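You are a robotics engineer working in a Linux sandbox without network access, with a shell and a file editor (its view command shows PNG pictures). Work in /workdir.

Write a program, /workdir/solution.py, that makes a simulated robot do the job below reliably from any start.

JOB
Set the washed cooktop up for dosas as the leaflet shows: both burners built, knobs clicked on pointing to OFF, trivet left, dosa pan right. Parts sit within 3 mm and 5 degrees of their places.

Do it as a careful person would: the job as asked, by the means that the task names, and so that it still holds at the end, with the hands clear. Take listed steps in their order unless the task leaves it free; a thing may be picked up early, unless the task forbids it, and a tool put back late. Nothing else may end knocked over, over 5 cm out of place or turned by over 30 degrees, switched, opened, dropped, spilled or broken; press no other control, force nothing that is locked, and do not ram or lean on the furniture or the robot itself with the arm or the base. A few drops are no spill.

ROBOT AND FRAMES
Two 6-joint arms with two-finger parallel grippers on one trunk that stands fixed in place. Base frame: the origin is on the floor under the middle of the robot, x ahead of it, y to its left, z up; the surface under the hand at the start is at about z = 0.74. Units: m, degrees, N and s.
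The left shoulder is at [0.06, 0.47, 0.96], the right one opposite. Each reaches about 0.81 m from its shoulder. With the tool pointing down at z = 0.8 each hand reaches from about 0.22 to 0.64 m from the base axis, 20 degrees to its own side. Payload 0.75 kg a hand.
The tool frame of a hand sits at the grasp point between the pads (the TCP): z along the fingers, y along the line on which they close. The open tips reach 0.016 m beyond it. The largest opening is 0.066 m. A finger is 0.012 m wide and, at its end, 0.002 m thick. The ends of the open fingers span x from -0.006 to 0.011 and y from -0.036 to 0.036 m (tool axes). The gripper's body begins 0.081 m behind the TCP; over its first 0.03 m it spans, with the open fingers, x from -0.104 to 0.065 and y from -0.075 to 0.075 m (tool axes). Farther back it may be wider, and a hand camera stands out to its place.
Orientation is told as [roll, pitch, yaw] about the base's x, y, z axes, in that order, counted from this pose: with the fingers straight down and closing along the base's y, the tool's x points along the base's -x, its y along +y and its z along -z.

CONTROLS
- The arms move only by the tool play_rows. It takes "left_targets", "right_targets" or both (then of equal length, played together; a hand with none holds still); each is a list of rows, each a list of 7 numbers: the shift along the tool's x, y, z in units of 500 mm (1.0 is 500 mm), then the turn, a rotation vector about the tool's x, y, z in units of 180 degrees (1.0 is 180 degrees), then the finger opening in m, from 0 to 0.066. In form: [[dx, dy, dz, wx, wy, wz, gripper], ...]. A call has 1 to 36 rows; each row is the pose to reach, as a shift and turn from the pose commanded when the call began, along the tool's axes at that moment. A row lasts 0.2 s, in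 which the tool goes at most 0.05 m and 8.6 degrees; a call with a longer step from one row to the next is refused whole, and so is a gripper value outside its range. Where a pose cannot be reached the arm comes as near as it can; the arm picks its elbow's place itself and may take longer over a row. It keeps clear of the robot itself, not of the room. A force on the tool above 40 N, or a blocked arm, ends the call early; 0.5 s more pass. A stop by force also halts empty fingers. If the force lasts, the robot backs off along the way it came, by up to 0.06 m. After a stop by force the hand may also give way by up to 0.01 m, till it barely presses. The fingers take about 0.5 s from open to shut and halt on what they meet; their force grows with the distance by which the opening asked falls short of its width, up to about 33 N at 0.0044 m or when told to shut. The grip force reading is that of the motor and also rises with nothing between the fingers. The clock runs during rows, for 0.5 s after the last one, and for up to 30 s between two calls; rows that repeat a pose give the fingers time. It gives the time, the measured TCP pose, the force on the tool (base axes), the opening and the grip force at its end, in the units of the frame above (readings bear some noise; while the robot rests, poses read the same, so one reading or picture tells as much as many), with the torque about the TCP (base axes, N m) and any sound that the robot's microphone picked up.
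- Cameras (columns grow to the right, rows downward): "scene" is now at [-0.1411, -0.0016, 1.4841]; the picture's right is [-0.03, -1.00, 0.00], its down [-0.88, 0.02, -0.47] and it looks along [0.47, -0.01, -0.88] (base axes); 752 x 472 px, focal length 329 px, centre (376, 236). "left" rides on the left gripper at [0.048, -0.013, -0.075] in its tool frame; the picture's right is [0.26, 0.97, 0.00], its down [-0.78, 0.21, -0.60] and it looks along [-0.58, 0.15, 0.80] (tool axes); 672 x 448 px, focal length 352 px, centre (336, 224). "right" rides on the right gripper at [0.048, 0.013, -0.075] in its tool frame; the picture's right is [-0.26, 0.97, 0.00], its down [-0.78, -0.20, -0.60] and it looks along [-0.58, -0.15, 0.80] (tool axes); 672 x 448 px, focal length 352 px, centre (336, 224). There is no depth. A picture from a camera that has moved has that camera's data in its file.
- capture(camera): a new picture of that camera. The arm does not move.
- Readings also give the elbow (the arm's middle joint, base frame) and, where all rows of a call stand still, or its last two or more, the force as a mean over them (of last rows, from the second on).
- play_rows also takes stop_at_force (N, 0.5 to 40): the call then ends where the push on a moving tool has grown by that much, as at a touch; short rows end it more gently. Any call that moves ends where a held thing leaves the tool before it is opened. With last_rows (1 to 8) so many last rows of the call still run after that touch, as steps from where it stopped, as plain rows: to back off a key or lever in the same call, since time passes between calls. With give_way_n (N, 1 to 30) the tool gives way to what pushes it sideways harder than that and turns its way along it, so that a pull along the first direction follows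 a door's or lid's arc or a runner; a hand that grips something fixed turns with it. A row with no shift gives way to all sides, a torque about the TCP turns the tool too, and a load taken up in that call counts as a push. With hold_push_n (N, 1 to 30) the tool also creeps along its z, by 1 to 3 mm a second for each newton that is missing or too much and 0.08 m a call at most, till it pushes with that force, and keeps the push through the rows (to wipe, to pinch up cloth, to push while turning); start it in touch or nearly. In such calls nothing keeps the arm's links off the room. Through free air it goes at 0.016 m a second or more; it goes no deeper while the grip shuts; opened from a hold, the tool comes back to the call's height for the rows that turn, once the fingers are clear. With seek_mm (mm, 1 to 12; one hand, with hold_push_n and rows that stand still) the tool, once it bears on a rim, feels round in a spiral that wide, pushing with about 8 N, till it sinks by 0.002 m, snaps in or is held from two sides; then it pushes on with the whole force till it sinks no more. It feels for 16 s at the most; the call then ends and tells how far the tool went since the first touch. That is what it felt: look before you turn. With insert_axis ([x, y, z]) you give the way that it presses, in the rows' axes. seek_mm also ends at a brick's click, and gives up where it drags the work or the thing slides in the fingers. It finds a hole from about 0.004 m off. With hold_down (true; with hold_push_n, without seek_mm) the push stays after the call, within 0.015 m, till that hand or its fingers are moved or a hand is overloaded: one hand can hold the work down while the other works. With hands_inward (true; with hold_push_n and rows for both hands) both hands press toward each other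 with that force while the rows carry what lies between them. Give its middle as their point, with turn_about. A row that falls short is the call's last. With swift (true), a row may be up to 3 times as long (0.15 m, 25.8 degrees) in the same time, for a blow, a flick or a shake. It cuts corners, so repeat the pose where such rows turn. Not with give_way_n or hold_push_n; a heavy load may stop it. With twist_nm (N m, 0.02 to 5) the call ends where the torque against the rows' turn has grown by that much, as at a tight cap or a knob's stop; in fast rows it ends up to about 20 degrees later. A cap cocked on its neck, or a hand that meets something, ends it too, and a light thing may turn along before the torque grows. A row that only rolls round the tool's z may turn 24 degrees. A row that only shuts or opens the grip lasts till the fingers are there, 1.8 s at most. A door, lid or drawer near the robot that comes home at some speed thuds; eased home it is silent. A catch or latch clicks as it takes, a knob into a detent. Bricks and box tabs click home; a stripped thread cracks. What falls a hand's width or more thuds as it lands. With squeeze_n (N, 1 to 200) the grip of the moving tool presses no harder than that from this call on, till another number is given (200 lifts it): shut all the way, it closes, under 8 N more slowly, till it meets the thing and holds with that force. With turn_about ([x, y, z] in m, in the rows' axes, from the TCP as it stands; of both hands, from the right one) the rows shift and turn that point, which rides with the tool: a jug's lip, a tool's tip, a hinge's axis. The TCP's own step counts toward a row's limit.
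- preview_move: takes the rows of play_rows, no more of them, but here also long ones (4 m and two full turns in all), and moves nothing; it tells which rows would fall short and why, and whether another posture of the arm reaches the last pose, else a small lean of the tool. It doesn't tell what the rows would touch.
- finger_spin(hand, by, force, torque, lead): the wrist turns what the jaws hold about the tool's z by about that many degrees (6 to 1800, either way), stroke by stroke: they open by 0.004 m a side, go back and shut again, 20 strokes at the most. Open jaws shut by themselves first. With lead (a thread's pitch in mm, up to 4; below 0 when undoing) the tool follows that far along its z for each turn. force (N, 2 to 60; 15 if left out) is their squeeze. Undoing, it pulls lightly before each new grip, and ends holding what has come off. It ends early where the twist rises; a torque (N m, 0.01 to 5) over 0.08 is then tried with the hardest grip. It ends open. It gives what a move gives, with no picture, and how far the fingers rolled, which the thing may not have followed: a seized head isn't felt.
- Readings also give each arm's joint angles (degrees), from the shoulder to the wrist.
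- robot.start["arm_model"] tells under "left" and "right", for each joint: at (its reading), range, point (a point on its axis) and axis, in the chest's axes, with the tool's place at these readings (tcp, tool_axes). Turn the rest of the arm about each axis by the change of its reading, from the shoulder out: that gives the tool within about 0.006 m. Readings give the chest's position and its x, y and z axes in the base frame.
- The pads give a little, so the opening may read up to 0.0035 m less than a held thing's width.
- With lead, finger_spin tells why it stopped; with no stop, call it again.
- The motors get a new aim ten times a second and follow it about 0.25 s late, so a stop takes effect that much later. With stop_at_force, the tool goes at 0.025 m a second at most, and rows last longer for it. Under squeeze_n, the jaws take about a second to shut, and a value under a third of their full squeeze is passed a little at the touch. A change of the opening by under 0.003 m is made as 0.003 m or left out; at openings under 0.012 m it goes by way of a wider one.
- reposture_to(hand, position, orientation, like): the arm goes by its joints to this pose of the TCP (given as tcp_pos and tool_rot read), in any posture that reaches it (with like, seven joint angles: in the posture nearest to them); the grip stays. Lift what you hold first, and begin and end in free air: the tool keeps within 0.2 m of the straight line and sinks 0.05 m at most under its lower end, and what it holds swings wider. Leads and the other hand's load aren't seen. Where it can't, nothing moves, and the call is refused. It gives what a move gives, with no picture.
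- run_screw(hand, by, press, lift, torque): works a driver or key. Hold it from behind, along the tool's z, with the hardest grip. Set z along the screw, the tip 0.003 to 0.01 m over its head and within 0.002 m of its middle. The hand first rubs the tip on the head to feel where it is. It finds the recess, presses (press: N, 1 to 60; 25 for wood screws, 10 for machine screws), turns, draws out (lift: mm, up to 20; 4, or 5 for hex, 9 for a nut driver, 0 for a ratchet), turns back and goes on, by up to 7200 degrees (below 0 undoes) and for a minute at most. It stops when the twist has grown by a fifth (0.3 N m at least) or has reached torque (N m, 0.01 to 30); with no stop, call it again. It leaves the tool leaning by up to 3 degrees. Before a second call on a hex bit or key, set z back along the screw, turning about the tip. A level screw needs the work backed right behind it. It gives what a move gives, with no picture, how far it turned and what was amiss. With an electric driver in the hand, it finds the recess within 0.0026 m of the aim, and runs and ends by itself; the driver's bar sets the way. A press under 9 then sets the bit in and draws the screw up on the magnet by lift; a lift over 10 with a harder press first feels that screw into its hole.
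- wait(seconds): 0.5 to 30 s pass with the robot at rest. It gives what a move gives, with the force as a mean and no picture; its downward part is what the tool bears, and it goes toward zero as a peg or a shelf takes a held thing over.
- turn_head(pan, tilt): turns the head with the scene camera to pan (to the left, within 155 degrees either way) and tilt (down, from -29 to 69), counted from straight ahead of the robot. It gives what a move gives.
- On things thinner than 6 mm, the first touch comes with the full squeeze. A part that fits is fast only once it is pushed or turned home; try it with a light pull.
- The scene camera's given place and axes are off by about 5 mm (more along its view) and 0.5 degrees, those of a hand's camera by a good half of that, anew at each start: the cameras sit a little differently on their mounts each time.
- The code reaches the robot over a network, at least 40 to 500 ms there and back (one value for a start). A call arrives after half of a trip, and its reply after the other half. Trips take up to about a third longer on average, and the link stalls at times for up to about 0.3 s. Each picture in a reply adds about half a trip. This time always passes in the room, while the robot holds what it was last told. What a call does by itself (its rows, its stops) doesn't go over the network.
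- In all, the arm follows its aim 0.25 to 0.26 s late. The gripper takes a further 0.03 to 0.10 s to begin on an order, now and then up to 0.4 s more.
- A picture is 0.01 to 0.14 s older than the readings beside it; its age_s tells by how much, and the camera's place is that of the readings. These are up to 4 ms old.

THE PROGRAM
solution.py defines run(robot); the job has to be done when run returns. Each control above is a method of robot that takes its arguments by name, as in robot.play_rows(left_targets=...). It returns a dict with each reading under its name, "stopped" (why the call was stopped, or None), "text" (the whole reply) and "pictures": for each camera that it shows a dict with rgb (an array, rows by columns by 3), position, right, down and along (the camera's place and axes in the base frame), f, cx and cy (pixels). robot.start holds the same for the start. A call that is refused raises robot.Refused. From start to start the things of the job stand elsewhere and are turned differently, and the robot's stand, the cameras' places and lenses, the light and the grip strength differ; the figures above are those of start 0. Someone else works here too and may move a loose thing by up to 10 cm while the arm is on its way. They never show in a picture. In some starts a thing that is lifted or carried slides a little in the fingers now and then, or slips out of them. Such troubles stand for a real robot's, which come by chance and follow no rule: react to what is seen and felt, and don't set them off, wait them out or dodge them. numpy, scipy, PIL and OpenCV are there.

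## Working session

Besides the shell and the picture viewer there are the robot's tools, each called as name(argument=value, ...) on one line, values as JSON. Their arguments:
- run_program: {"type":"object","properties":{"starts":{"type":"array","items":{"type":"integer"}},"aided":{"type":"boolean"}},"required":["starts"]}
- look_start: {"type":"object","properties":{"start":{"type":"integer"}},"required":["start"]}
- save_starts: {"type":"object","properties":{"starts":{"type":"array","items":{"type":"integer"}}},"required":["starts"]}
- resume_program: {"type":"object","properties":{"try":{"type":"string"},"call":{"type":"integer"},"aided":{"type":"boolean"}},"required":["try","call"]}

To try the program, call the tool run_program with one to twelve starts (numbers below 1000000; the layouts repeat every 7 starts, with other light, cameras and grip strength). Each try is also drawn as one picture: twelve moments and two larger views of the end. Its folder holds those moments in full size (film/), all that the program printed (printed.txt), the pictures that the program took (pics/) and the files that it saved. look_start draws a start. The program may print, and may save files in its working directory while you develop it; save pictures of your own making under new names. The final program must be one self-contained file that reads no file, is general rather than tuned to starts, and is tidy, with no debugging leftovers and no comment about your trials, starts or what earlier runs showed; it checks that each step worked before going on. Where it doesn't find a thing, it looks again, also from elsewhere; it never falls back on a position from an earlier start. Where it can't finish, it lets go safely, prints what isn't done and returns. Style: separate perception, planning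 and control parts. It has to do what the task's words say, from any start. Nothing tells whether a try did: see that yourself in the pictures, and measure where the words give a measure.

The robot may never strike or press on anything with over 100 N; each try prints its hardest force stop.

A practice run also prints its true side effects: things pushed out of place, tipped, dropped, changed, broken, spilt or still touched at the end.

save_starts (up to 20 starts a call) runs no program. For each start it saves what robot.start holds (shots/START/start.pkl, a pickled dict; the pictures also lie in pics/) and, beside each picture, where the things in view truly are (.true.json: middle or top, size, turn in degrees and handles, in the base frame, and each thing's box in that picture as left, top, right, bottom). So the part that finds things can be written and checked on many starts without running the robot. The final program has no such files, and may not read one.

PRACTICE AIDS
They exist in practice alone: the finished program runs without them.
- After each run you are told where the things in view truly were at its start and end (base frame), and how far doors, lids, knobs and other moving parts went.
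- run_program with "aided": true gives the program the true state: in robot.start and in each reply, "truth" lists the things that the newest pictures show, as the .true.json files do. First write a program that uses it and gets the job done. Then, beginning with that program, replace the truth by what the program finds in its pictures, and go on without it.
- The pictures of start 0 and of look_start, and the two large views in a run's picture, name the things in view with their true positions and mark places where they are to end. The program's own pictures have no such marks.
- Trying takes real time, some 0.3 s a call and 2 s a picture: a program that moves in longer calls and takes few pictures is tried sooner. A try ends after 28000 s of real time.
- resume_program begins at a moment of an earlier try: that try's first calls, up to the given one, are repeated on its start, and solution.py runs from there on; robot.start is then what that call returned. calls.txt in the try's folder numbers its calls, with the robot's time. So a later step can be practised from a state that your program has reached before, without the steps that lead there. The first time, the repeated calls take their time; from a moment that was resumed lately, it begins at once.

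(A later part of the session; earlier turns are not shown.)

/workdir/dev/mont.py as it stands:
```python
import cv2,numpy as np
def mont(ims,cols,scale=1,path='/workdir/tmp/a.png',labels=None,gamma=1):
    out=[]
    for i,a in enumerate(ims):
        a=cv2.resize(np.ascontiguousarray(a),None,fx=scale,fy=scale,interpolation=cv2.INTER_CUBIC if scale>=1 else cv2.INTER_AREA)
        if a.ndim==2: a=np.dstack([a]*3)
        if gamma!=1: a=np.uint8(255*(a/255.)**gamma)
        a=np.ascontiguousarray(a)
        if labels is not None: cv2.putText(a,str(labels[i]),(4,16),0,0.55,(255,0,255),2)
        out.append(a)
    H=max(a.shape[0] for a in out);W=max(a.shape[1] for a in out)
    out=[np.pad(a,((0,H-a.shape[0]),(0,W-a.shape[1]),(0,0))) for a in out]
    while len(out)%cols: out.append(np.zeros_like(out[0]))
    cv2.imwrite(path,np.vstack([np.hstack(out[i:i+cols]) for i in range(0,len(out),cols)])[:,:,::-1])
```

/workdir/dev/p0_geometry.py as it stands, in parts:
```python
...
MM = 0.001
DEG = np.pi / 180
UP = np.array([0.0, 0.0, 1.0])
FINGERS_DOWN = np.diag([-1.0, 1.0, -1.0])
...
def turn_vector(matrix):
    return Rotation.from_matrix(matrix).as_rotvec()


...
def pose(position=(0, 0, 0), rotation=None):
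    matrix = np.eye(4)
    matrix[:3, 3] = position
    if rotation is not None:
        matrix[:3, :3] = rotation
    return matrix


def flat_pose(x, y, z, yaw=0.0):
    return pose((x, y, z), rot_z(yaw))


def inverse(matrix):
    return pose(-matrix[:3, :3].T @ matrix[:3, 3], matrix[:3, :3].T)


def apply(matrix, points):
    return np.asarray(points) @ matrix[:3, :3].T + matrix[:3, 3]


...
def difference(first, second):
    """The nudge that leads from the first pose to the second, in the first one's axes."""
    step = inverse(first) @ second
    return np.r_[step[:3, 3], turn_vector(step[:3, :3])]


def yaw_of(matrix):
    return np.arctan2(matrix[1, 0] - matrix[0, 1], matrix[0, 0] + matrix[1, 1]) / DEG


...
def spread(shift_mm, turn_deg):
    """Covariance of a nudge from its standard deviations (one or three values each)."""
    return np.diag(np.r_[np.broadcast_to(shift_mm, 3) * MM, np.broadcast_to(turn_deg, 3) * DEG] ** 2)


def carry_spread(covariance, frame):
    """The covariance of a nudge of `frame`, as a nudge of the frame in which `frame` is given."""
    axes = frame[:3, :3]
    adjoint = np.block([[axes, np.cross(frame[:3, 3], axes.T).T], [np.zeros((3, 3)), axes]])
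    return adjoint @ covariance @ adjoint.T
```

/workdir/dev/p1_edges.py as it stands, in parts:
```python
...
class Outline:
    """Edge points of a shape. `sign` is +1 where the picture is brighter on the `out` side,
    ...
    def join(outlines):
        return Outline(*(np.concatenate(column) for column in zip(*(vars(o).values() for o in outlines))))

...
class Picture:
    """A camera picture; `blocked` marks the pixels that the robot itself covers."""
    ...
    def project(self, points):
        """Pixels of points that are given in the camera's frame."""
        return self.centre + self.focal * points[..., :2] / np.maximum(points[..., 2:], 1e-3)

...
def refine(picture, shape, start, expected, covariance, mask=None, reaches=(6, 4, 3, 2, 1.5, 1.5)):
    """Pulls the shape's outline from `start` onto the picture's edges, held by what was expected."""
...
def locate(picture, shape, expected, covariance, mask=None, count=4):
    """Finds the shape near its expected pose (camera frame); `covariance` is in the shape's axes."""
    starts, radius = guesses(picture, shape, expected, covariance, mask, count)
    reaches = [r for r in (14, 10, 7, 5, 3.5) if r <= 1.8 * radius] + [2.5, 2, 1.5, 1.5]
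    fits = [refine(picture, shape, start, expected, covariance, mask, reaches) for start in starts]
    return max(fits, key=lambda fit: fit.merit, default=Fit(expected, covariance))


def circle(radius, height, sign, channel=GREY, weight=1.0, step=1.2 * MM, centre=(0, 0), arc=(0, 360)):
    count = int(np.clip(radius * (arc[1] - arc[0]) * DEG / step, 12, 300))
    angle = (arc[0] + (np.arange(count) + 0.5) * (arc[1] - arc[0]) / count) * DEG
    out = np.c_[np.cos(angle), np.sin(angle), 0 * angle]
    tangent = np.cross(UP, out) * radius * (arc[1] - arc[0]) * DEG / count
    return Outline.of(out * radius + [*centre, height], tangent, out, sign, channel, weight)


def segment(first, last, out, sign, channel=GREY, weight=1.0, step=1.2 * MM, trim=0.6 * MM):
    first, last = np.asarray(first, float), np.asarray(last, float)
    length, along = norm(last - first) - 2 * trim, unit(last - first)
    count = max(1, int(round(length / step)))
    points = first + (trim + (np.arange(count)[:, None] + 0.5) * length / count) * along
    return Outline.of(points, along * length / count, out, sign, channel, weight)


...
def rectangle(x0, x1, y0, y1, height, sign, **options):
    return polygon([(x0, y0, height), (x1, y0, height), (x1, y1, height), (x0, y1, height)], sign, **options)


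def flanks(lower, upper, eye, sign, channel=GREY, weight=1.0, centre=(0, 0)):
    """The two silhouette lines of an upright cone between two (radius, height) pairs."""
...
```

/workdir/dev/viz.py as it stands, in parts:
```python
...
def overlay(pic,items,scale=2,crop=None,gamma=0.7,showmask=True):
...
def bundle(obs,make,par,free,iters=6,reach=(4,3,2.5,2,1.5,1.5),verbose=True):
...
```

View /workdir/tmp/a.png

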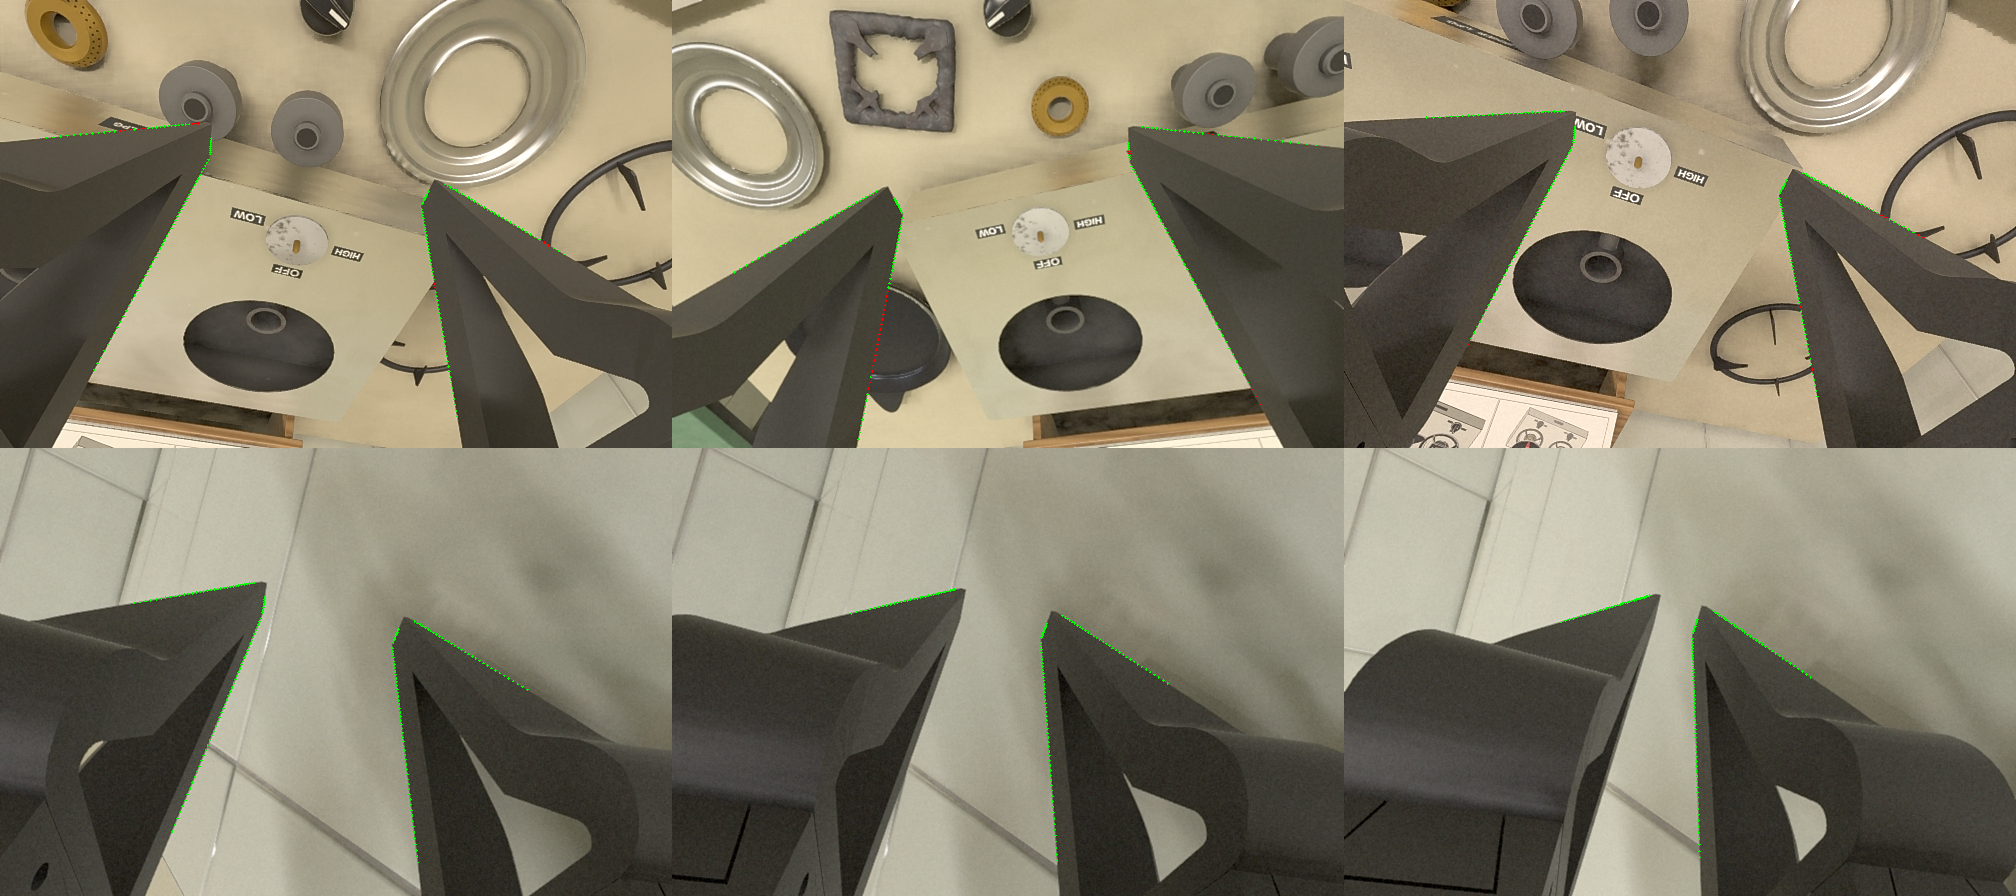

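```bash
cd /workdir; cat > dev/p2_gripper.py <<'EOF'
from p1_edges import *  #dev

SIDES = {"left": 1, "right": -1}
MOUNT_SPREAD = spread((2.0, 2.0, 4.5), 0.3)


def nominal_mount(side):
    """The hand camera's pose in the tool frame, as built."""
    axes = Rotation.from_euler("ZYZ", [165.167 * side, 36.6, -90], degrees=True).as_matrix()
    return pose((0.0484, -0.0127 * side, -0.0744), axes)


def paint_hull(mask, picture, points):
    """Marks the convex hull of points that are given in the camera's frame."""
    pixels = np.clip(picture.project(np.c_[points[:, :2], np.maximum(points[:, 2], 0.004)]), -3e4, 3e4)
    cv2.fillConvexPoly(mask, cv2.convexHull(np.int32(np.rint(pixels))), 1)


def widened(mask, radius):
    return cv2.dilate(mask, cv2.getStructuringElement(cv2.MORPH_ELLIPSE, (2 * radius + 1,) * 2))


class Fingers:
    """Both fingers in the tool frame. Their points are (x, outward from the pad, z) in mm."""
    TIP = ((9.0, -0.25, 16), (-0.6, -0.25, 16))
    FRONT = ((-0.6, -0.25, 16), (-21.05, 5.5, -40))
    RIDGE = ((8.97, 2.54, 16), (16.4, 18.5, -20.8))
    BLADE = TIP + (RIDGE[0], (20.3, 26.8, -40), (21, 4, -40), (-30, 8, -64), (-25, 27, -50))
    KNUCKLE = tuple((x, y, z) for y in (4, 25) for x, z in
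                    ((21, -40), (27, -43.5), (30, -50), (28, -57), (21, -62), (8, -72), (-25, -66)))

    def __init__(self, gap):
        self.gap = gap

    def points(self, corners, side):
        return (np.array(corners) * MM + [0, self.gap / 2, 0]) * [1, side, 1]

    def outline(self, eye):
        lines = []
        for side in (-1, 1):
            lines.append(segment(*self.points(self.RIDGE, side), (0.5, side, 0.5), 1))
            if side * eye[1] < self.gap / 2 - 4 * MM:
                lines.append(segment(*self.points(self.TIP, side), UP, 1, weight=3.0, step=0.6 * MM))
                lines.append(segment(*self.points(self.FRONT, side), (-1, 0, 0), 1))
        return Outline.join(lines)

    def cover(self, picture, placed):
        mask = np.zeros_like(picture.blocked)
        for side in (-1, 1):
            for corners in (self.BLADE, self.KNUCKLE):
                paint_hull(mask, picture, apply(placed, self.points(corners, side)))
        return mask
EOF
cat > dev/data.py <<'EOF'
import pickle, json
from p2_gripper import *
from viz import *
np.set_printoptions(suppress=True,linewidth=200,precision=2)
U6=np.r_[[MM]*3,[DEG]*3]
def given_mount(st,h):
    return inverse(read_pose(st,h))@Picture(st['pictures'][h]).camera
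def read_pose(r,h): return pose(r[h+'_tcp_pos'],Rotation.from_euler('xyz',r[h+'_tool_rot'],degrees=True).as_matrix()@FINGERS_DOWN)
def calib(pic,h,g):
    m=nominal_mount(SIDES[h]); cov=carry_spread(MOUNT_SPREAD,m)
    f=locate(pic,Fingers(g),inverse(m),cov,count=6)
    for _ in range(2): f=refine(pic,Fingers(g),f.pose,inverse(m),cov,None,(8,5,3,2,1.5,1.5))
    return inverse(f.pose),f
def load(run,mounts=None):
    "list of dicts for each hand picture of a Dev log"
    L=pickle.load(open(f'/workdir/runs/{run}/log.pkl','rb')); st=L[0][2]; last=st; out=[]
    gm={h:given_mount(st,h) for h in SIDES}
    if mounts is None:
        mounts={}
        for h in SIDES:
            mounts[h],f=calib(Picture(st['pictures'][h]),h,0.066); print(run,h,'%.2f'%f.support,difference(nominal_mount(SIDES[h]),mounts[h])/U6)
    for i,(n,k,r) in enumerate(L):
        if 'time_s' in r: last=r
        if n=='capture' and k['camera']!='scene':
            h=k['camera']; pic=Picture(r['pictures'][h]); g=last[h+'_finger_gap']
            pic.blocked=widened(Fingers(g).cover(pic,inverse(mounts[h])),4)
            out.append(dict(i=i,h=h,pic=pic,g=g,read=pic.camera@inverse(gm[h]),mount=mounts[h],r=last,run=run))
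    return out
def arm_cov(o,obj,mm=5,deg=3):
    "expected pose in camera and covariance for an object pose in the base frame"
    return inverse(o['read']@o['mount'])@obj, carry_spread(spread(mm,deg),inverse(obj)@o['read'])
EOF
cat > tmp/cook0.py <<'EOF'
import sys; sys.path.insert(0,'dev')
from data import *
O=load('006_start0')
o=[x for x in O if x['i']==65][0]
class Ck:
    def outline(s,eye):
        return Outline.join([circle(.075,0,1,centre=(0,-.14)),circle(.028,.002,0,centre=(-.172,-.14))])
e,c=arm_cov(o,flat_pose(.61,-.055,.81),8,3)
f=locate(o['pic'],Ck(),e,c); print(f.support,f.surprise)
# rectify
xs=np.arange(-.23,-.05,.0002); ys=np.arange(-.04,-.24,-.0002)
X=np.stack([*np.meshgrid(xs[::-1],ys,indexing='ij'),np.zeros((len(xs),len(ys)))],-1)
uv=np.float32(o['pic'].project(apply(f.pose,X))); a=cv2.remap(o['pic'].rgb,uv[...,0],uv[...,1],cv2.INTER_CUBIC)
for i in range(0,len(xs),50):
    for j in range(0,len(ys),50): cv2.circle(a,(j,i),1,(255,0,0),-1)
mont([a,overlay(o['pic'],[(Ck(),f.pose,None)],1.45)],2)
EOF
python3 tmp/cook0.py
```

```text
006_start0 left 0.95 [ 1.53 -0.85 -1.79  0.04  0.13  0.11]
006_start0 right 0.92 [ 0.76  1.32 -1.67 -0.14 -0.1  -0.11]
0.45768764047153376 3.927772783489198
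```

View /workdir/tmp/a.png

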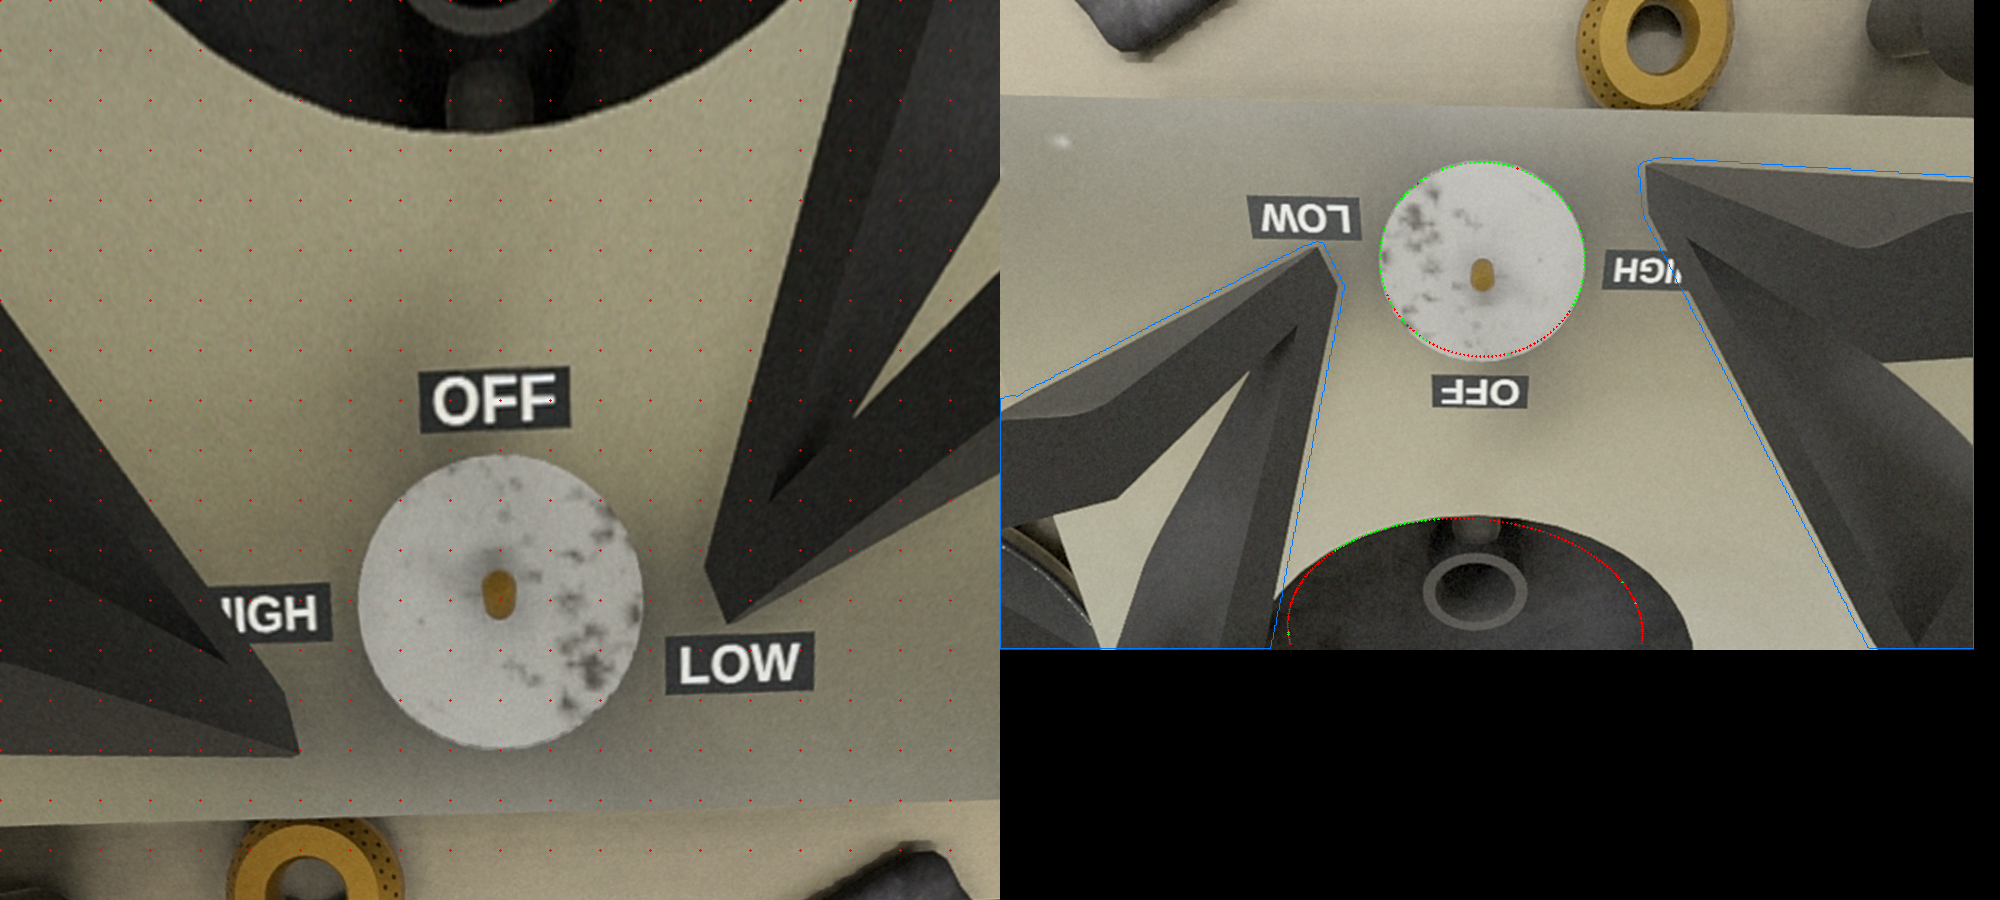

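```bash
cd /workdir; cat > tmp/cook1.py <<'EOF'
import sys; sys.path.insert(0,'dev')
from data import *
class Ck:
    def __init__(s,p,full=True): s.p=p; s.full=full
    def outline(s,eye):
        p=s.p; o=[]
        for y in (-.14,.14):
            dx=p['dx']
            o+=[circle(p['rw'],0,1,centre=(0,y),step=.002),circle(p['rd'],p['hd'],-1,centre=(dx,y),weight=.5),
              rectangle(dx+p['ox']-p['lh'],dx+p['ox']+p['lh'],y-p['lw'],y+p['lw'],p['lz'],1),
              rectangle(dx+p['hx']-p['lh'],dx+p['hx']+p['lh'],y+p['hy']-p['lw'],y+p['hy']+p['lw'],p['lz'],1),
              rectangle(dx+p['lx']-p['lh'],dx+p['lx']+p['lh'],y+p['ly']-p['lw'],y+p['ly']+p['lw'],p['lz'],1)]
            if s.full:
                k=Outline.join([circle(p['so'],p['sz'],-1,centre=(0,y)),circle(p['si'],p['sz'],1,centre=(0,y))])
                t=-k.points[:,2]/(eye[2]-k.points[:,2]); c=k.points+(eye-k.points)*t[:,None]
                o.append(k[np.hypot(c[:,0],c[:,1]-y)<p['rw']-.003])
                o+=flanks((p['pr'],.003),(p['pr'],.011),eye,-1,YELLOW,centre=(dx,y))
        if s.full: o.append(rectangle(p['xf'],p['xb'],-p['yw'],p['yw'],0,0,weight=.3,step=.003))
        return Outline.join(o)
par=dict(rw=.08,dx=-.172,rd=.028,hd=.002,ox=.039,lh=.006,lw=.015,lz=0.0003,hx=0,hy=.048,lx=-.0125,ly=-.048,so=.019,si=.0145,sz=-.035,xf=-.212,xb=.13,yw=.28,pr=.003)
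if __name__=='__main__':
    for run in ('007_start0','007_start8'):
        L=pickle.load(open(f'runs/{run}/log.pkl','rb')); pic=Picture(L[4][2]['pictures']['scene'])
        W=flat_pose(.61,-.05,.81); e=inverse(pic.camera)@W; c=spread((25,25,8),(.5,.5,2))
        for rw in (.075,.078,.08,.082,.085):
            par['rw']=rw; f=locate(pic,Ck(par,False),e,c); X=pic.camera@f.pose; print(rw,'%.2f'%f.support,X[:3,3]*1000,yaw_of(X))
    O=[o for o in load('006_start0') if o['i'] in (57,61,65,90,94)]
    for rw in (.075,.078,.08,.082,.085):
      par['rw']=rw
      for o in O:
        e,c=arm_cov(o,flat_pose(.61,-.055,.81),8,3); f=locate(o['pic'],Ck(par,False),e,c); print('%.2f'%f.support,end=' '); o['pose']=f.pose
      print(rw)
EOF
python3 tmp/cook1.py
```

```text
0.075 0.46 [595.37 -51.04 825.9 ] 0.46372100471824185
0.078 0.51 [597.74 -52.83 821.97] 0.1673775006313077
0.08 0.56 [599.67 -53.12 818.99] 0.1505581746200232
0.082 0.67 [599.56 -53.05 817.52] 0.11688738550237766
0.085 0.87 [601.54 -53.43 813.57] 0.039708541351221295
0.075 0.44 [595.07 -49.35 821.93] 0.8420308951553661
0.078 0.48 [598.41 -48.86 817.14] 0.7312717428771699
0.08 0.51 [600.37 -48.15 814.21] 0.6530602625670492
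0.082 0.61 [600.59 -46.13 812.84] 0.43293085382139945
0.085 0.86 [606.16 -46.32 805.54] 0.5515821021770215
006_start0 left 0.95 [ 1.53 -0.85 -1.79  0.04  0.13  0.11]
006_start0 right 0.92 [ 0.76  1.32 -1.67 -0.14 -0.1  -0.11]
0.31 0.44 0.34 0.42 0.31 0.075
0.31 0.45 0.46 0.46 0.33 0.078
0.50 0.48 0.49 0.52 0.38 0.08
0.37 0.52 0.54 0.57 0.44 0.082
0.71 0.78 0.73 0.76 0.64 0.085
```

```bash
cd /workdir; cat > tmp/cook2.py <<'EOF'
import sys,time; sys.path.insert(0,'dev'); sys.path.insert(0,'tmp')
from cook1 import *
par['rw']=.085
O=[o for o in load('006_start0') if o['i'] in (57,61,65,90,94)]
O+=[o for r in ('007_start0','007_start8') for o in load(r) if o['read'][2,3]<1.0]
W={'006_start0':flat_pose(.6015,-.0534,.81),'007_start0':flat_pose(.6015,-.0534,.81),'007_start8':flat_pose(.606,-.046,.81,.5)}
t=time.time()
for o in O:
    o['expected'],o['cov']=arm_cov(o,W[o['run']],7,3); f=locate(o['pic'],Ck(par,False),o['expected'],o['cov']); o['pose']=f.pose; o['fit']=f; o['pic']._maps={}
print((time.time()-t)/len(O)); print(np.array([o['fit'].support for o in O]))
G=[o for o in O if o['fit'].support>.55][::2]
par=bundle(G,lambda p,o:Ck(p),par,list(par),reach=(6,6,5,4,3,2,2,1.5,1.5))
for o in O:
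    o['fit']=refine(o['pic'],Ck(par),o['pose'],o['expected'],o['cov']); o['pose']=o['fit'].pose
mont([overlay(o['pic'],[(Ck(par),o['pose'],None)],1) for o in O[:3]+O[36:41:2]],3)
print(np.array([o['fit'].support for o in O]))
pickle.dump((par,[{k:v for k,v in o.items() if k!='pic'} for o in O]),open('tmp/cook2.pkl','wb'))
EOF
python3 tmp/cook2.py
```

```text
006_start0 left 0.95 [ 1.53 -0.85 -1.79  0.04  0.13  0.11]
006_start0 right 0.92 [ 0.76  1.32 -1.67 -0.14 -0.1  -0.11]
007_start0 left 0.95 [ 1.53 -0.85 -1.79  0.04  0.13  0.11]
007_start0 right 0.92 [ 0.76  1.32 -1.67 -0.14 -0.1  -0.11]
007_start8 left 0.91 [-0.67  0.99  9.75 -0.04  0.1  -0.09]
007_start8 right 0.83 [ 0.33  0.61 -3.37  0.15  0.23  0.03]
0.18133855327483148
[0.9  0.78 0.73 0.76 0.65 0.69 0.69 0.69 0.61 0.62 0.62 0.69 0.76 0.7  0.69 0.62 0.69 0.7  0.7  0.69 0.69 0.69 0.69 0.69 0.7  0.69 0.69 0.76 0.68 0.77 0.69 0.63 0.48 0.69 0.64 0.64 0.95 0.67 0.95
 0.92 0.95 0.7  0.7  0.68 0.68 0.64 0.69 0.64 0.69 0.72 0.7  0.69 0.68 0.69 0.71 0.7  0.7  0.7  0.7  0.7  0.7  0.7  0.7  0.7  0.82 0.79 0.82 0.69 0.56 0.77 0.66 0.59 0.68 0.93 0.77 0.95 0.91 0.95
 0.58 0.67 0.68 0.69 0.68 0.66 0.68 0.64 0.69 0.73 0.69 0.69 0.68 0.68 0.69 0.68 0.69 0.69 0.7  0.7  0.7  0.69 0.69 0.69 0.73 0.76 0.73 0.69 0.65 0.65 0.66 0.36 0.55 0.84 0.81 0.95 0.96 0.95 0.65
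 0.62 0.73 0.61 0.55 0.61 0.45 0.7  0.73 0.62 0.63 0.62 0.69 0.51 0.69 0.62 0.71 0.71 0.71 0.71 0.69 0.69 0.54 0.84 0.84 0.84 0.61 0.65 0.72 0.71 0.46 0.64 0.73 0.64 0.67 0.96 0.2  0.5  0.57]
sup 0.79 rw=86.49(0.01) dx=-171.85(0.02) rd=27.46(0.01) hd=1.91(0.04) ox=38.37(0.02) lh=5.62(0.00) lw=14.40(0.01) lz=0.17(0.04) hx=-0.01(0.01) hy=47.66(0.03) lx=-12.43(0.01) ly=-46.62(0.03) so=20.29(0.04) si=14.93(0.03) sz=-39.57(0.04) xf=-212.32(0.03) xb=130.59(0.05) yw=279.84(0.03) pr=2.78(0.02)
[0.57 0.85 0.78 0.9  0.81 0.81 0.83 0.81 0.85 0.81 0.79 0.81 0.83 0.81 0.8  0.8  0.81 0.81 0.82 0.82 0.81 0.81 0.81 0.81 0.81 0.81 0.8  0.79 0.93 0.8  0.81 0.77 0.74 0.83 0.73 0.82 0.64 0.67 0.57
 0.72 0.64 0.84 0.84 0.83 0.84 0.84 0.85 0.84 0.84 0.83 0.84 0.84 0.84 0.84 0.84 0.85 0.84 0.84 0.84 0.83 0.84 0.83 0.84 0.84 0.78 0.76 0.77 0.85 0.85 0.66 0.81 0.74 0.82 0.62 0.65 0.57 0.7  0.62
 0.94 0.83 0.81 0.8  0.81 0.83 0.81 0.78 0.81 0.81 0.81 0.79 0.8  0.81 0.81 0.81 0.81 0.81 0.81 0.81 0.81 0.8  0.81 0.81 0.78 0.92 0.78 0.82 0.76 0.7  0.81 0.28 0.78 0.61 0.62 0.53 0.7  0.61 0.82
 0.83 0.82 0.83 0.85 0.84 0.83 0.83 0.84 0.84 0.82 0.84 0.83 0.83 0.82 0.83 0.83 0.83 0.83 0.82 0.83 0.83 0.83 0.76 0.73 0.76 0.84 0.85 0.69 0.81 0.57 0.79 0.56 0.47 0.53 0.68 0.2  0.94 0.77]
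```

View /workdir/tmp/a.png

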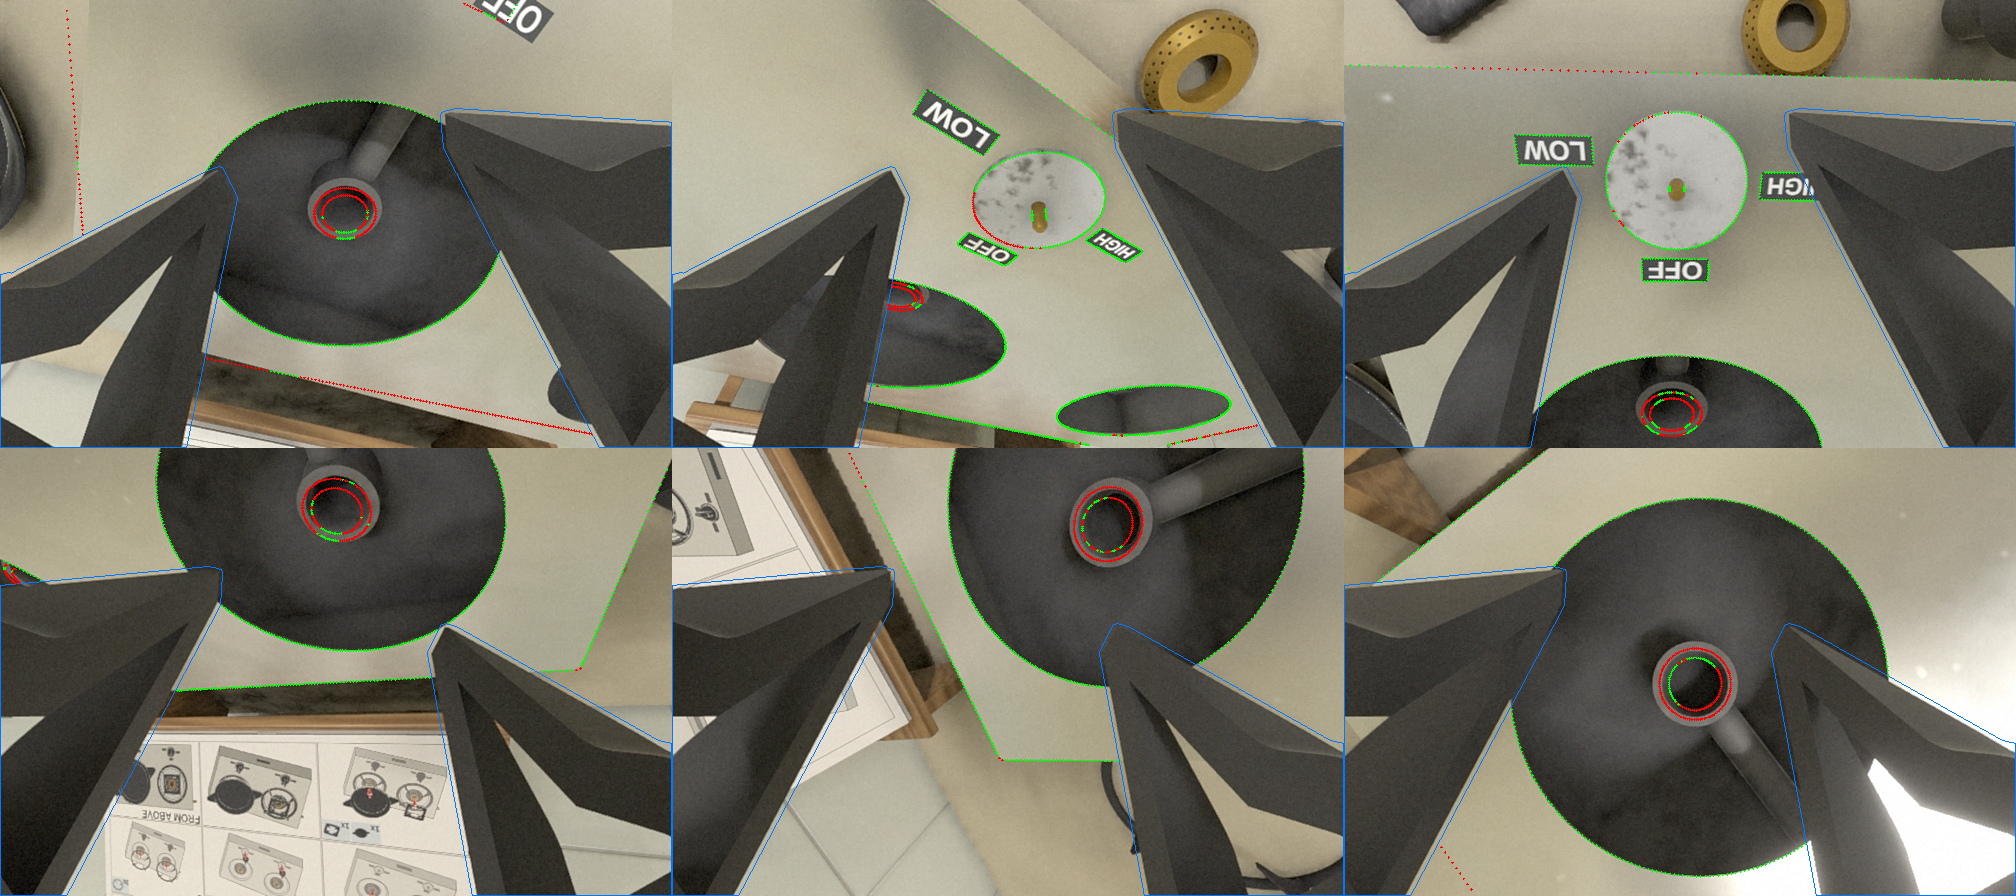

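```bash
cd /workdir; cat > tmp/cook3.py <<'EOF'
import sys,time; sys.path.insert(0,'dev'); sys.path.insert(0,'tmp')
from cook1 import *
par=pickle.load(open('tmp/cook2.pkl','rb'))[0]; par.update(so=.0235,si=.0168,sz=-.035)
O=[o for o in load('006_start0') if o['i'] in (57,61,65,90,94)]
O+=[o for r in ('007_start0','007_start8') for o in load(r) if o['read'][2,3]<1.0]
W={'006_start0':flat_pose(.6015,-.0534,.81),'007_start0':flat_pose(.6015,-.0534,.81),'007_start8':flat_pose(.606,-.046,.81,.5)}
for o in O:
    o['expected'],o['cov']=arm_cov(o,W[o['run']],7,3); f=locate(o['pic'],Ck(par),o['expected'],o['cov']); o['pose']=f.pose; o['fit']=f; o['pic']._maps={}
G=[o for o in O if o['fit'].support>.55][::2]
par=bundle(G,lambda p,o:Ck(p),par,list(par),reach=(4,3,2,2,1.5,1.5))
for o in O:
    o['fit']=locate(o['pic'],Ck(par),o['expected'],o['cov']); o['pose']=o['fit'].pose; o['pic']._maps={}
print(np.array([o['fit'].support for o in O]))
for run in ('007_start0','007_start8'):
  for h in SIDES:
    G=[o for o in O if o['run']==run and o['h']==h][::4]; out=[]
    for f in (345,349,352.5,356,360):
        for o in G: o['pic'].focal=f
        out.append(np.mean([refine(o['pic'],Ck(par),o['pose'],o['expected'],o['cov']).support for o in G]))
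    print(run,h,np.round(out,3)*100)
pickle.dump((par,[{k:v for k,v in o.items() if k!='pic'} for o in O]),open('tmp/cook3.pkl','wb'))
EOF
python3 tmp/cook3.py | tail -n +7
cat > tmp/err1.py <<'EOF'
import sys; sys.path.insert(0,'dev')
from data import *
par,O=pickle.load(open('tmp/cook3.pkl','rb'))
W={'006_start0':flat_pose(.6015,-.0534,.81),'007_start0':flat_pose(.6015,-.0534,.81),'007_start8':flat_pose(.606,-.046,.81,.5)}
np.set_printoptions(precision=1)
for o in O:
    if o['run']!='007_start0' or o['h']!='left': continue
    T=W[o['run']]@inverse(o['pose'])@inverse(o['mount']); Rd=o['read']
    print(o['i'],np.array(o['r'][o['h']+'_joint angles'])[[0,1,3,4,5,6]],(T[:3,3]-Rd[:3,3])*1000,turn_vector(T[:3,:3]@Rd[:3,:3].T)/DEG,turn_vector(Rd[:3,:3].T@T[:3,:3])/DEG)
EOF
python3 tmp/err1.py
```

```text
sup 0.75 rw=86.50(0.01) dx=-171.85(0.02) rd=27.46(0.01) hd=1.92(0.04) ox=38.36(0.02) lh=5.62(0.00) lw=14.40(0.01) lz=0.18(0.04) hx=-0.01(0.01) hy=47.65(0.03) lx=-12.43(0.01) ly=-46.61(0.03) so=23.75(0.02) si=17.76(0.04) sz=-35.04(0.07) xf=-212.32(0.03) xb=130.57(0.05) yw=279.83(0.03) pr=2.78(0.02)
[0.66 0.84 0.54 0.9  0.74 0.73 0.76 0.73 0.78 0.73 0.73 0.74 0.76 0.73 0.72 0.73 0.76 0.74 0.74 0.75 0.74 0.74 0.74 0.74 0.74 0.74 0.73 0.71 0.91 0.71 0.74 0.7  0.54 0.55 0.3  0.78 0.49 0.54 0.65
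 0.86 0.87 0.8  0.76 0.75 0.77 0.78 0.77 0.78 0.76 0.77 0.77 0.77 0.77 0.77 0.77 0.77 0.76 0.76 0.77 0.76 0.76 0.76 0.76 0.76 0.68 0.72 0.53 0.77 0.81 0.57 0.74 0.31 0.78 0.62 0.49 0.62 0.85 0.85
 0.94 0.78 0.74 0.72 0.73 0.74 0.73 0.7  0.73 0.74 0.73 0.71 0.72 0.73 0.73 0.73 0.73 0.73 0.73 0.73 0.73 0.73 0.74 0.73 0.69 0.92 0.68 0.74 0.69 0.58 0.58 0.24 0.73 0.51 0.5  0.51 0.87 0.86 0.77
 0.75 0.73 0.76 0.78 0.75 0.76 0.75 0.41 0.75 0.76 0.76 0.75 0.75 0.75 0.75 0.75 0.74 0.75 0.75 0.75 0.75 0.75 0.48 0.5  0.68 0.76 0.82 0.47 0.62 0.27 0.31 0.46 0.53 0.51 0.82 0.79 0.94 0.72]
007_start0 left [66.4 69.3 70.2 69.2 67.9]
007_start0 right [70.3 72.2 73.  72.3 71.9]
007_start8 left [65.5 68.5 69.4 68.2 66.7]
007_start8 right [70.6 72.3 72.8 72.2 70.2]
22 [41.1 37.1 61.4 -0.5 78.  -9.6] [  8.4  -2.9 -17. ] [-2.8 -1.5  2.4] [ 0.5 -3.  -2.5]
24 [ 39.   37.2  61.3  -0.5  78.  -11.2] [  9.4  -2.  -16.8] [-2.7 -1.6  2.4] [ 0.4 -3.  -2.5]
26 [41.  37.2 61.  -0.5 78.4 -9.7] [  8.4  -2.9 -16.9] [-2.7 -1.5  2.4] [ 0.4 -3.  -2.5]
28 [43.3 37.6 60.4 -0.6 78.6 -7.4] [  7.6  -3.6 -16.8] [-2.8 -1.4  2.4] [ 0.6 -3.  -2.5]
30 [41.2 37.7 60.3 -0.6 78.4 -9. ] [  8.6  -3.1 -16.8] [-2.7 -1.5  2.4] [ 0.5 -3.  -2.5]
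32 [41.2 42.3 52.3 -0.6 82.1 -9.1] [  8.7  -3.1 -16.9] [-2.8 -1.5  2.4] [ 0.5 -3.  -2.4]
34 [41.1 38.6 60.6 -0.6 78.2 -9.1] [  8.5  -3.  -17.2] [-2.7 -1.5  2.4] [ 0.5 -3.  -2.5]
36 [41.1 34.  68.5 -0.6 74.8 -9.1] [  8.   -2.7 -17.3] [-2.7 -1.5  2.5] [ 0.5 -3.  -2.5]
38 [41.1 37.1 61.4 -0.6 78.2 -9.1] [  8.2  -2.8 -17. ] [-2.7 -1.5  2.4] [ 0.5 -3.  -2.5]
40 [41.1 37.2 58.1 -0.6 81.8 -9.2] [  8.2  -2.8 -16.3] [-2.7 -1.5  2.4] [ 0.5 -3.  -2.4]
42 [41.1 37.1 60.4 -0.6 78.4 -9.2] [  8.3  -3.  -16.5] [-2.8 -1.5  2.4] [ 0.5 -3.  -2.5]
44 [41.1 37.9 62.8 -0.6 75.1 -9.2] [  8.5  -3.1 -17.3] [-2.8 -1.5  2.4] [ 0.5 -3.  -2.5]
46 [41.1 38.  61.6 -0.6 77.9 -9.2] [  8.5  -2.8 -17.3] [-2.7 -1.5  2.4] [ 0.5 -3.  -2.5]
48 [41.1 38.  61.5 -0.6 77.9 -9.2] [  8.5  -2.9 -17.2] [-2.7 -1.5  2.4] [ 0.5 -3.  -2.5]
50 [40.9 38.  61.4 -0.6 77.9 -9.4] [  8.5  -3.  -17.2] [-2.7 -1.5  2.4] [ 0.4 -3.  -2.5]
52 [40.7 38.  61.4 -0.6 77.9 -9.6] [  8.5  -2.5 -17.1] [-2.7 -1.5  2.4] [ 0.4 -3.  -2.5]
54 [40.5 38.  61.4 -0.6 77.9 -9.8] [  8.8  -2.7 -17.3] [-2.7 -1.5  2.4] [ 0.4 -3.  -2.5]
56 [40.5 38.  61.3 -0.6 78.  -9.8] [  8.7  -2.8 -17.2] [-2.7 -1.5  2.4] [ 0.4 -3.  -2.5]
58 [40.5 38.  61.3 -0.6 78.1 -9.8] [  8.6  -2.7 -17.3] [-2.7 -1.5  2.4] [ 0.4 -3.  -2.5]
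60 [40.6 37.9 61.2 -0.6 78.2 -9.8] [  8.5  -2.7 -17.1] [-2.7 -1.5  2.4] [ 0.4 -3.  -2.5]
62 [40.8 37.9 61.2 -0.6 78.2 -9.6] [  8.7  -2.8 -17.2] [-2.7 -1.5  2.4] [ 0.4 -3.  -2.5]
64 [41.1 37.9 61.1 -0.6 78.2 -9.4] [  8.5  -3.  -17.2] [-2.7 -1.5  2.4] [ 0.4 -3.  -2.5]
66 [41.1 37.9 60.8 -0.6 78.  35.4] [  9.   -4.1 -16.9] [-2.7 -1.5  2.4] [ 2.4 -1.9 -2.5]
68 [41.1 37.9 60.8 -0.5 78.  80.4] [ 10.1  -4.3 -16.7] [-2.7 -1.6  2.5] [ 3.   0.4 -2.6]
70 [41.1 37.9 60.7 -0.7 78.3 36.3] [  9.   -4.3 -16.9] [-2.8 -1.5  2.4] [ 2.5 -1.8 -2.5]
72 [41.1 37.9 60.7 -0.5 78.5 -9.2] [  8.5  -3.  -17.2] [-2.7 -1.5  2.4] [ 0.4 -3.  -2.5]
74 [ 41.1  37.9  60.7  -0.6  78.3 -53.9] [  8.8  -1.8 -17.4] [-2.7 -1.5  2.4] [-1.8 -2.4 -2.5]
76 [ 41.1  37.9  60.6  -0.6  78.6 -93.9] [  7.4  -1.4 -13.8] [-2.2 -3.2  2.2] [-3.8  0.8 -2.2]
79 [ 41.1  42.4  53.2   1.3 100.6   5.1] [  3.8  -1.7 -27.1] [-4.1 -4.8  2.9] [ 1.2 -6.3 -2.7]
81 [46.8 41.8 65.9  0.3 74.2 41.1] [  3.3  -7.7 -19. ] [-1.2 -3.8  2. ] [ 0.9 -3.9 -2.1]
83 [46.8 40.2 64.3  0.3 78.5 41.1] [  6.7  -5.9 -19.2] [-2.7 -1.4  2.6] [ 2.6 -1.6 -2.5]
85 [36.  37.2 63.5 -0.5 57.9  1.1] [ 21.2 -11.1 -10.7] [ 1.1  0.3 -1.1] [-0.2  0.9  1.2]
87 [36.  37.9 67.9 -0.4 50.2  1. ] [ 11.2  -0.7 -14.8] [-3.1 -1.3  2.3] [ 0.7 -2.9 -2.9]
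89 [35.2 40.2 57.1  0.6 54.7 78.8] [ 16.1  -3.3 -15.3] [-2.3 -1.6  2.8] [ 2.5 -1.  -3. ]
91 [ 35.2  43.6  53.    0.   50.4 159.9] [ 11.4   1.1 -11.1] [-3.4 -2.5  2.5] [ 1.5  3.7 -2.9]
93 [ 35.3  45.8  57.2  -0.1  42.8 160. ] [ 12.    0.1 -12.7] [-3.1 -2.6  2.3] [ 1.7  3.5 -2.5]
96 [53.2 52.2 33.5 -0.1 71.3  0.5] [  5.8  -7.8 -13. ] [-3.4 -0.4  2.1] [ 0.8 -2.9 -2.6]
```

```bash
cd /workdir; cat > tmp/cook4.py <<'EOF'
import sys,time; sys.path.insert(0,'dev'); sys.path.insert(0,'tmp')
from cook1 import *
par,F=pickle.load(open('tmp/cook3.pkl','rb'))
O={o['i']:o for o in load('007_start0')}
ims=[]
for f in F:
    if f['run']=='007_start0' and f['i'] in (22,87,91,93,180,186):
        pic=O[f['i']]['pic']; a=overlay(pic,[(Ck(par),f['pose'],None)],5,gamma=.5); y=.14 if f['h']=='left' else -.14
        c=np.int32(pic.project(apply(f['pose'],[0,y,-.035]))*5); x0=max(0,c[0]-300); y0=max(0,c[1]-250); ims.append(a[y0:y0+500,x0:x0+600])
mont(ims,3)
EOF
python3 tmp/cook4.py
```

```text
007_start0 left 0.95 [ 1.53 -0.85 -1.79  0.04  0.13  0.11]
007_start0 right 0.92 [ 0.76  1.32 -1.67 -0.14 -0.1  -0.11]
```

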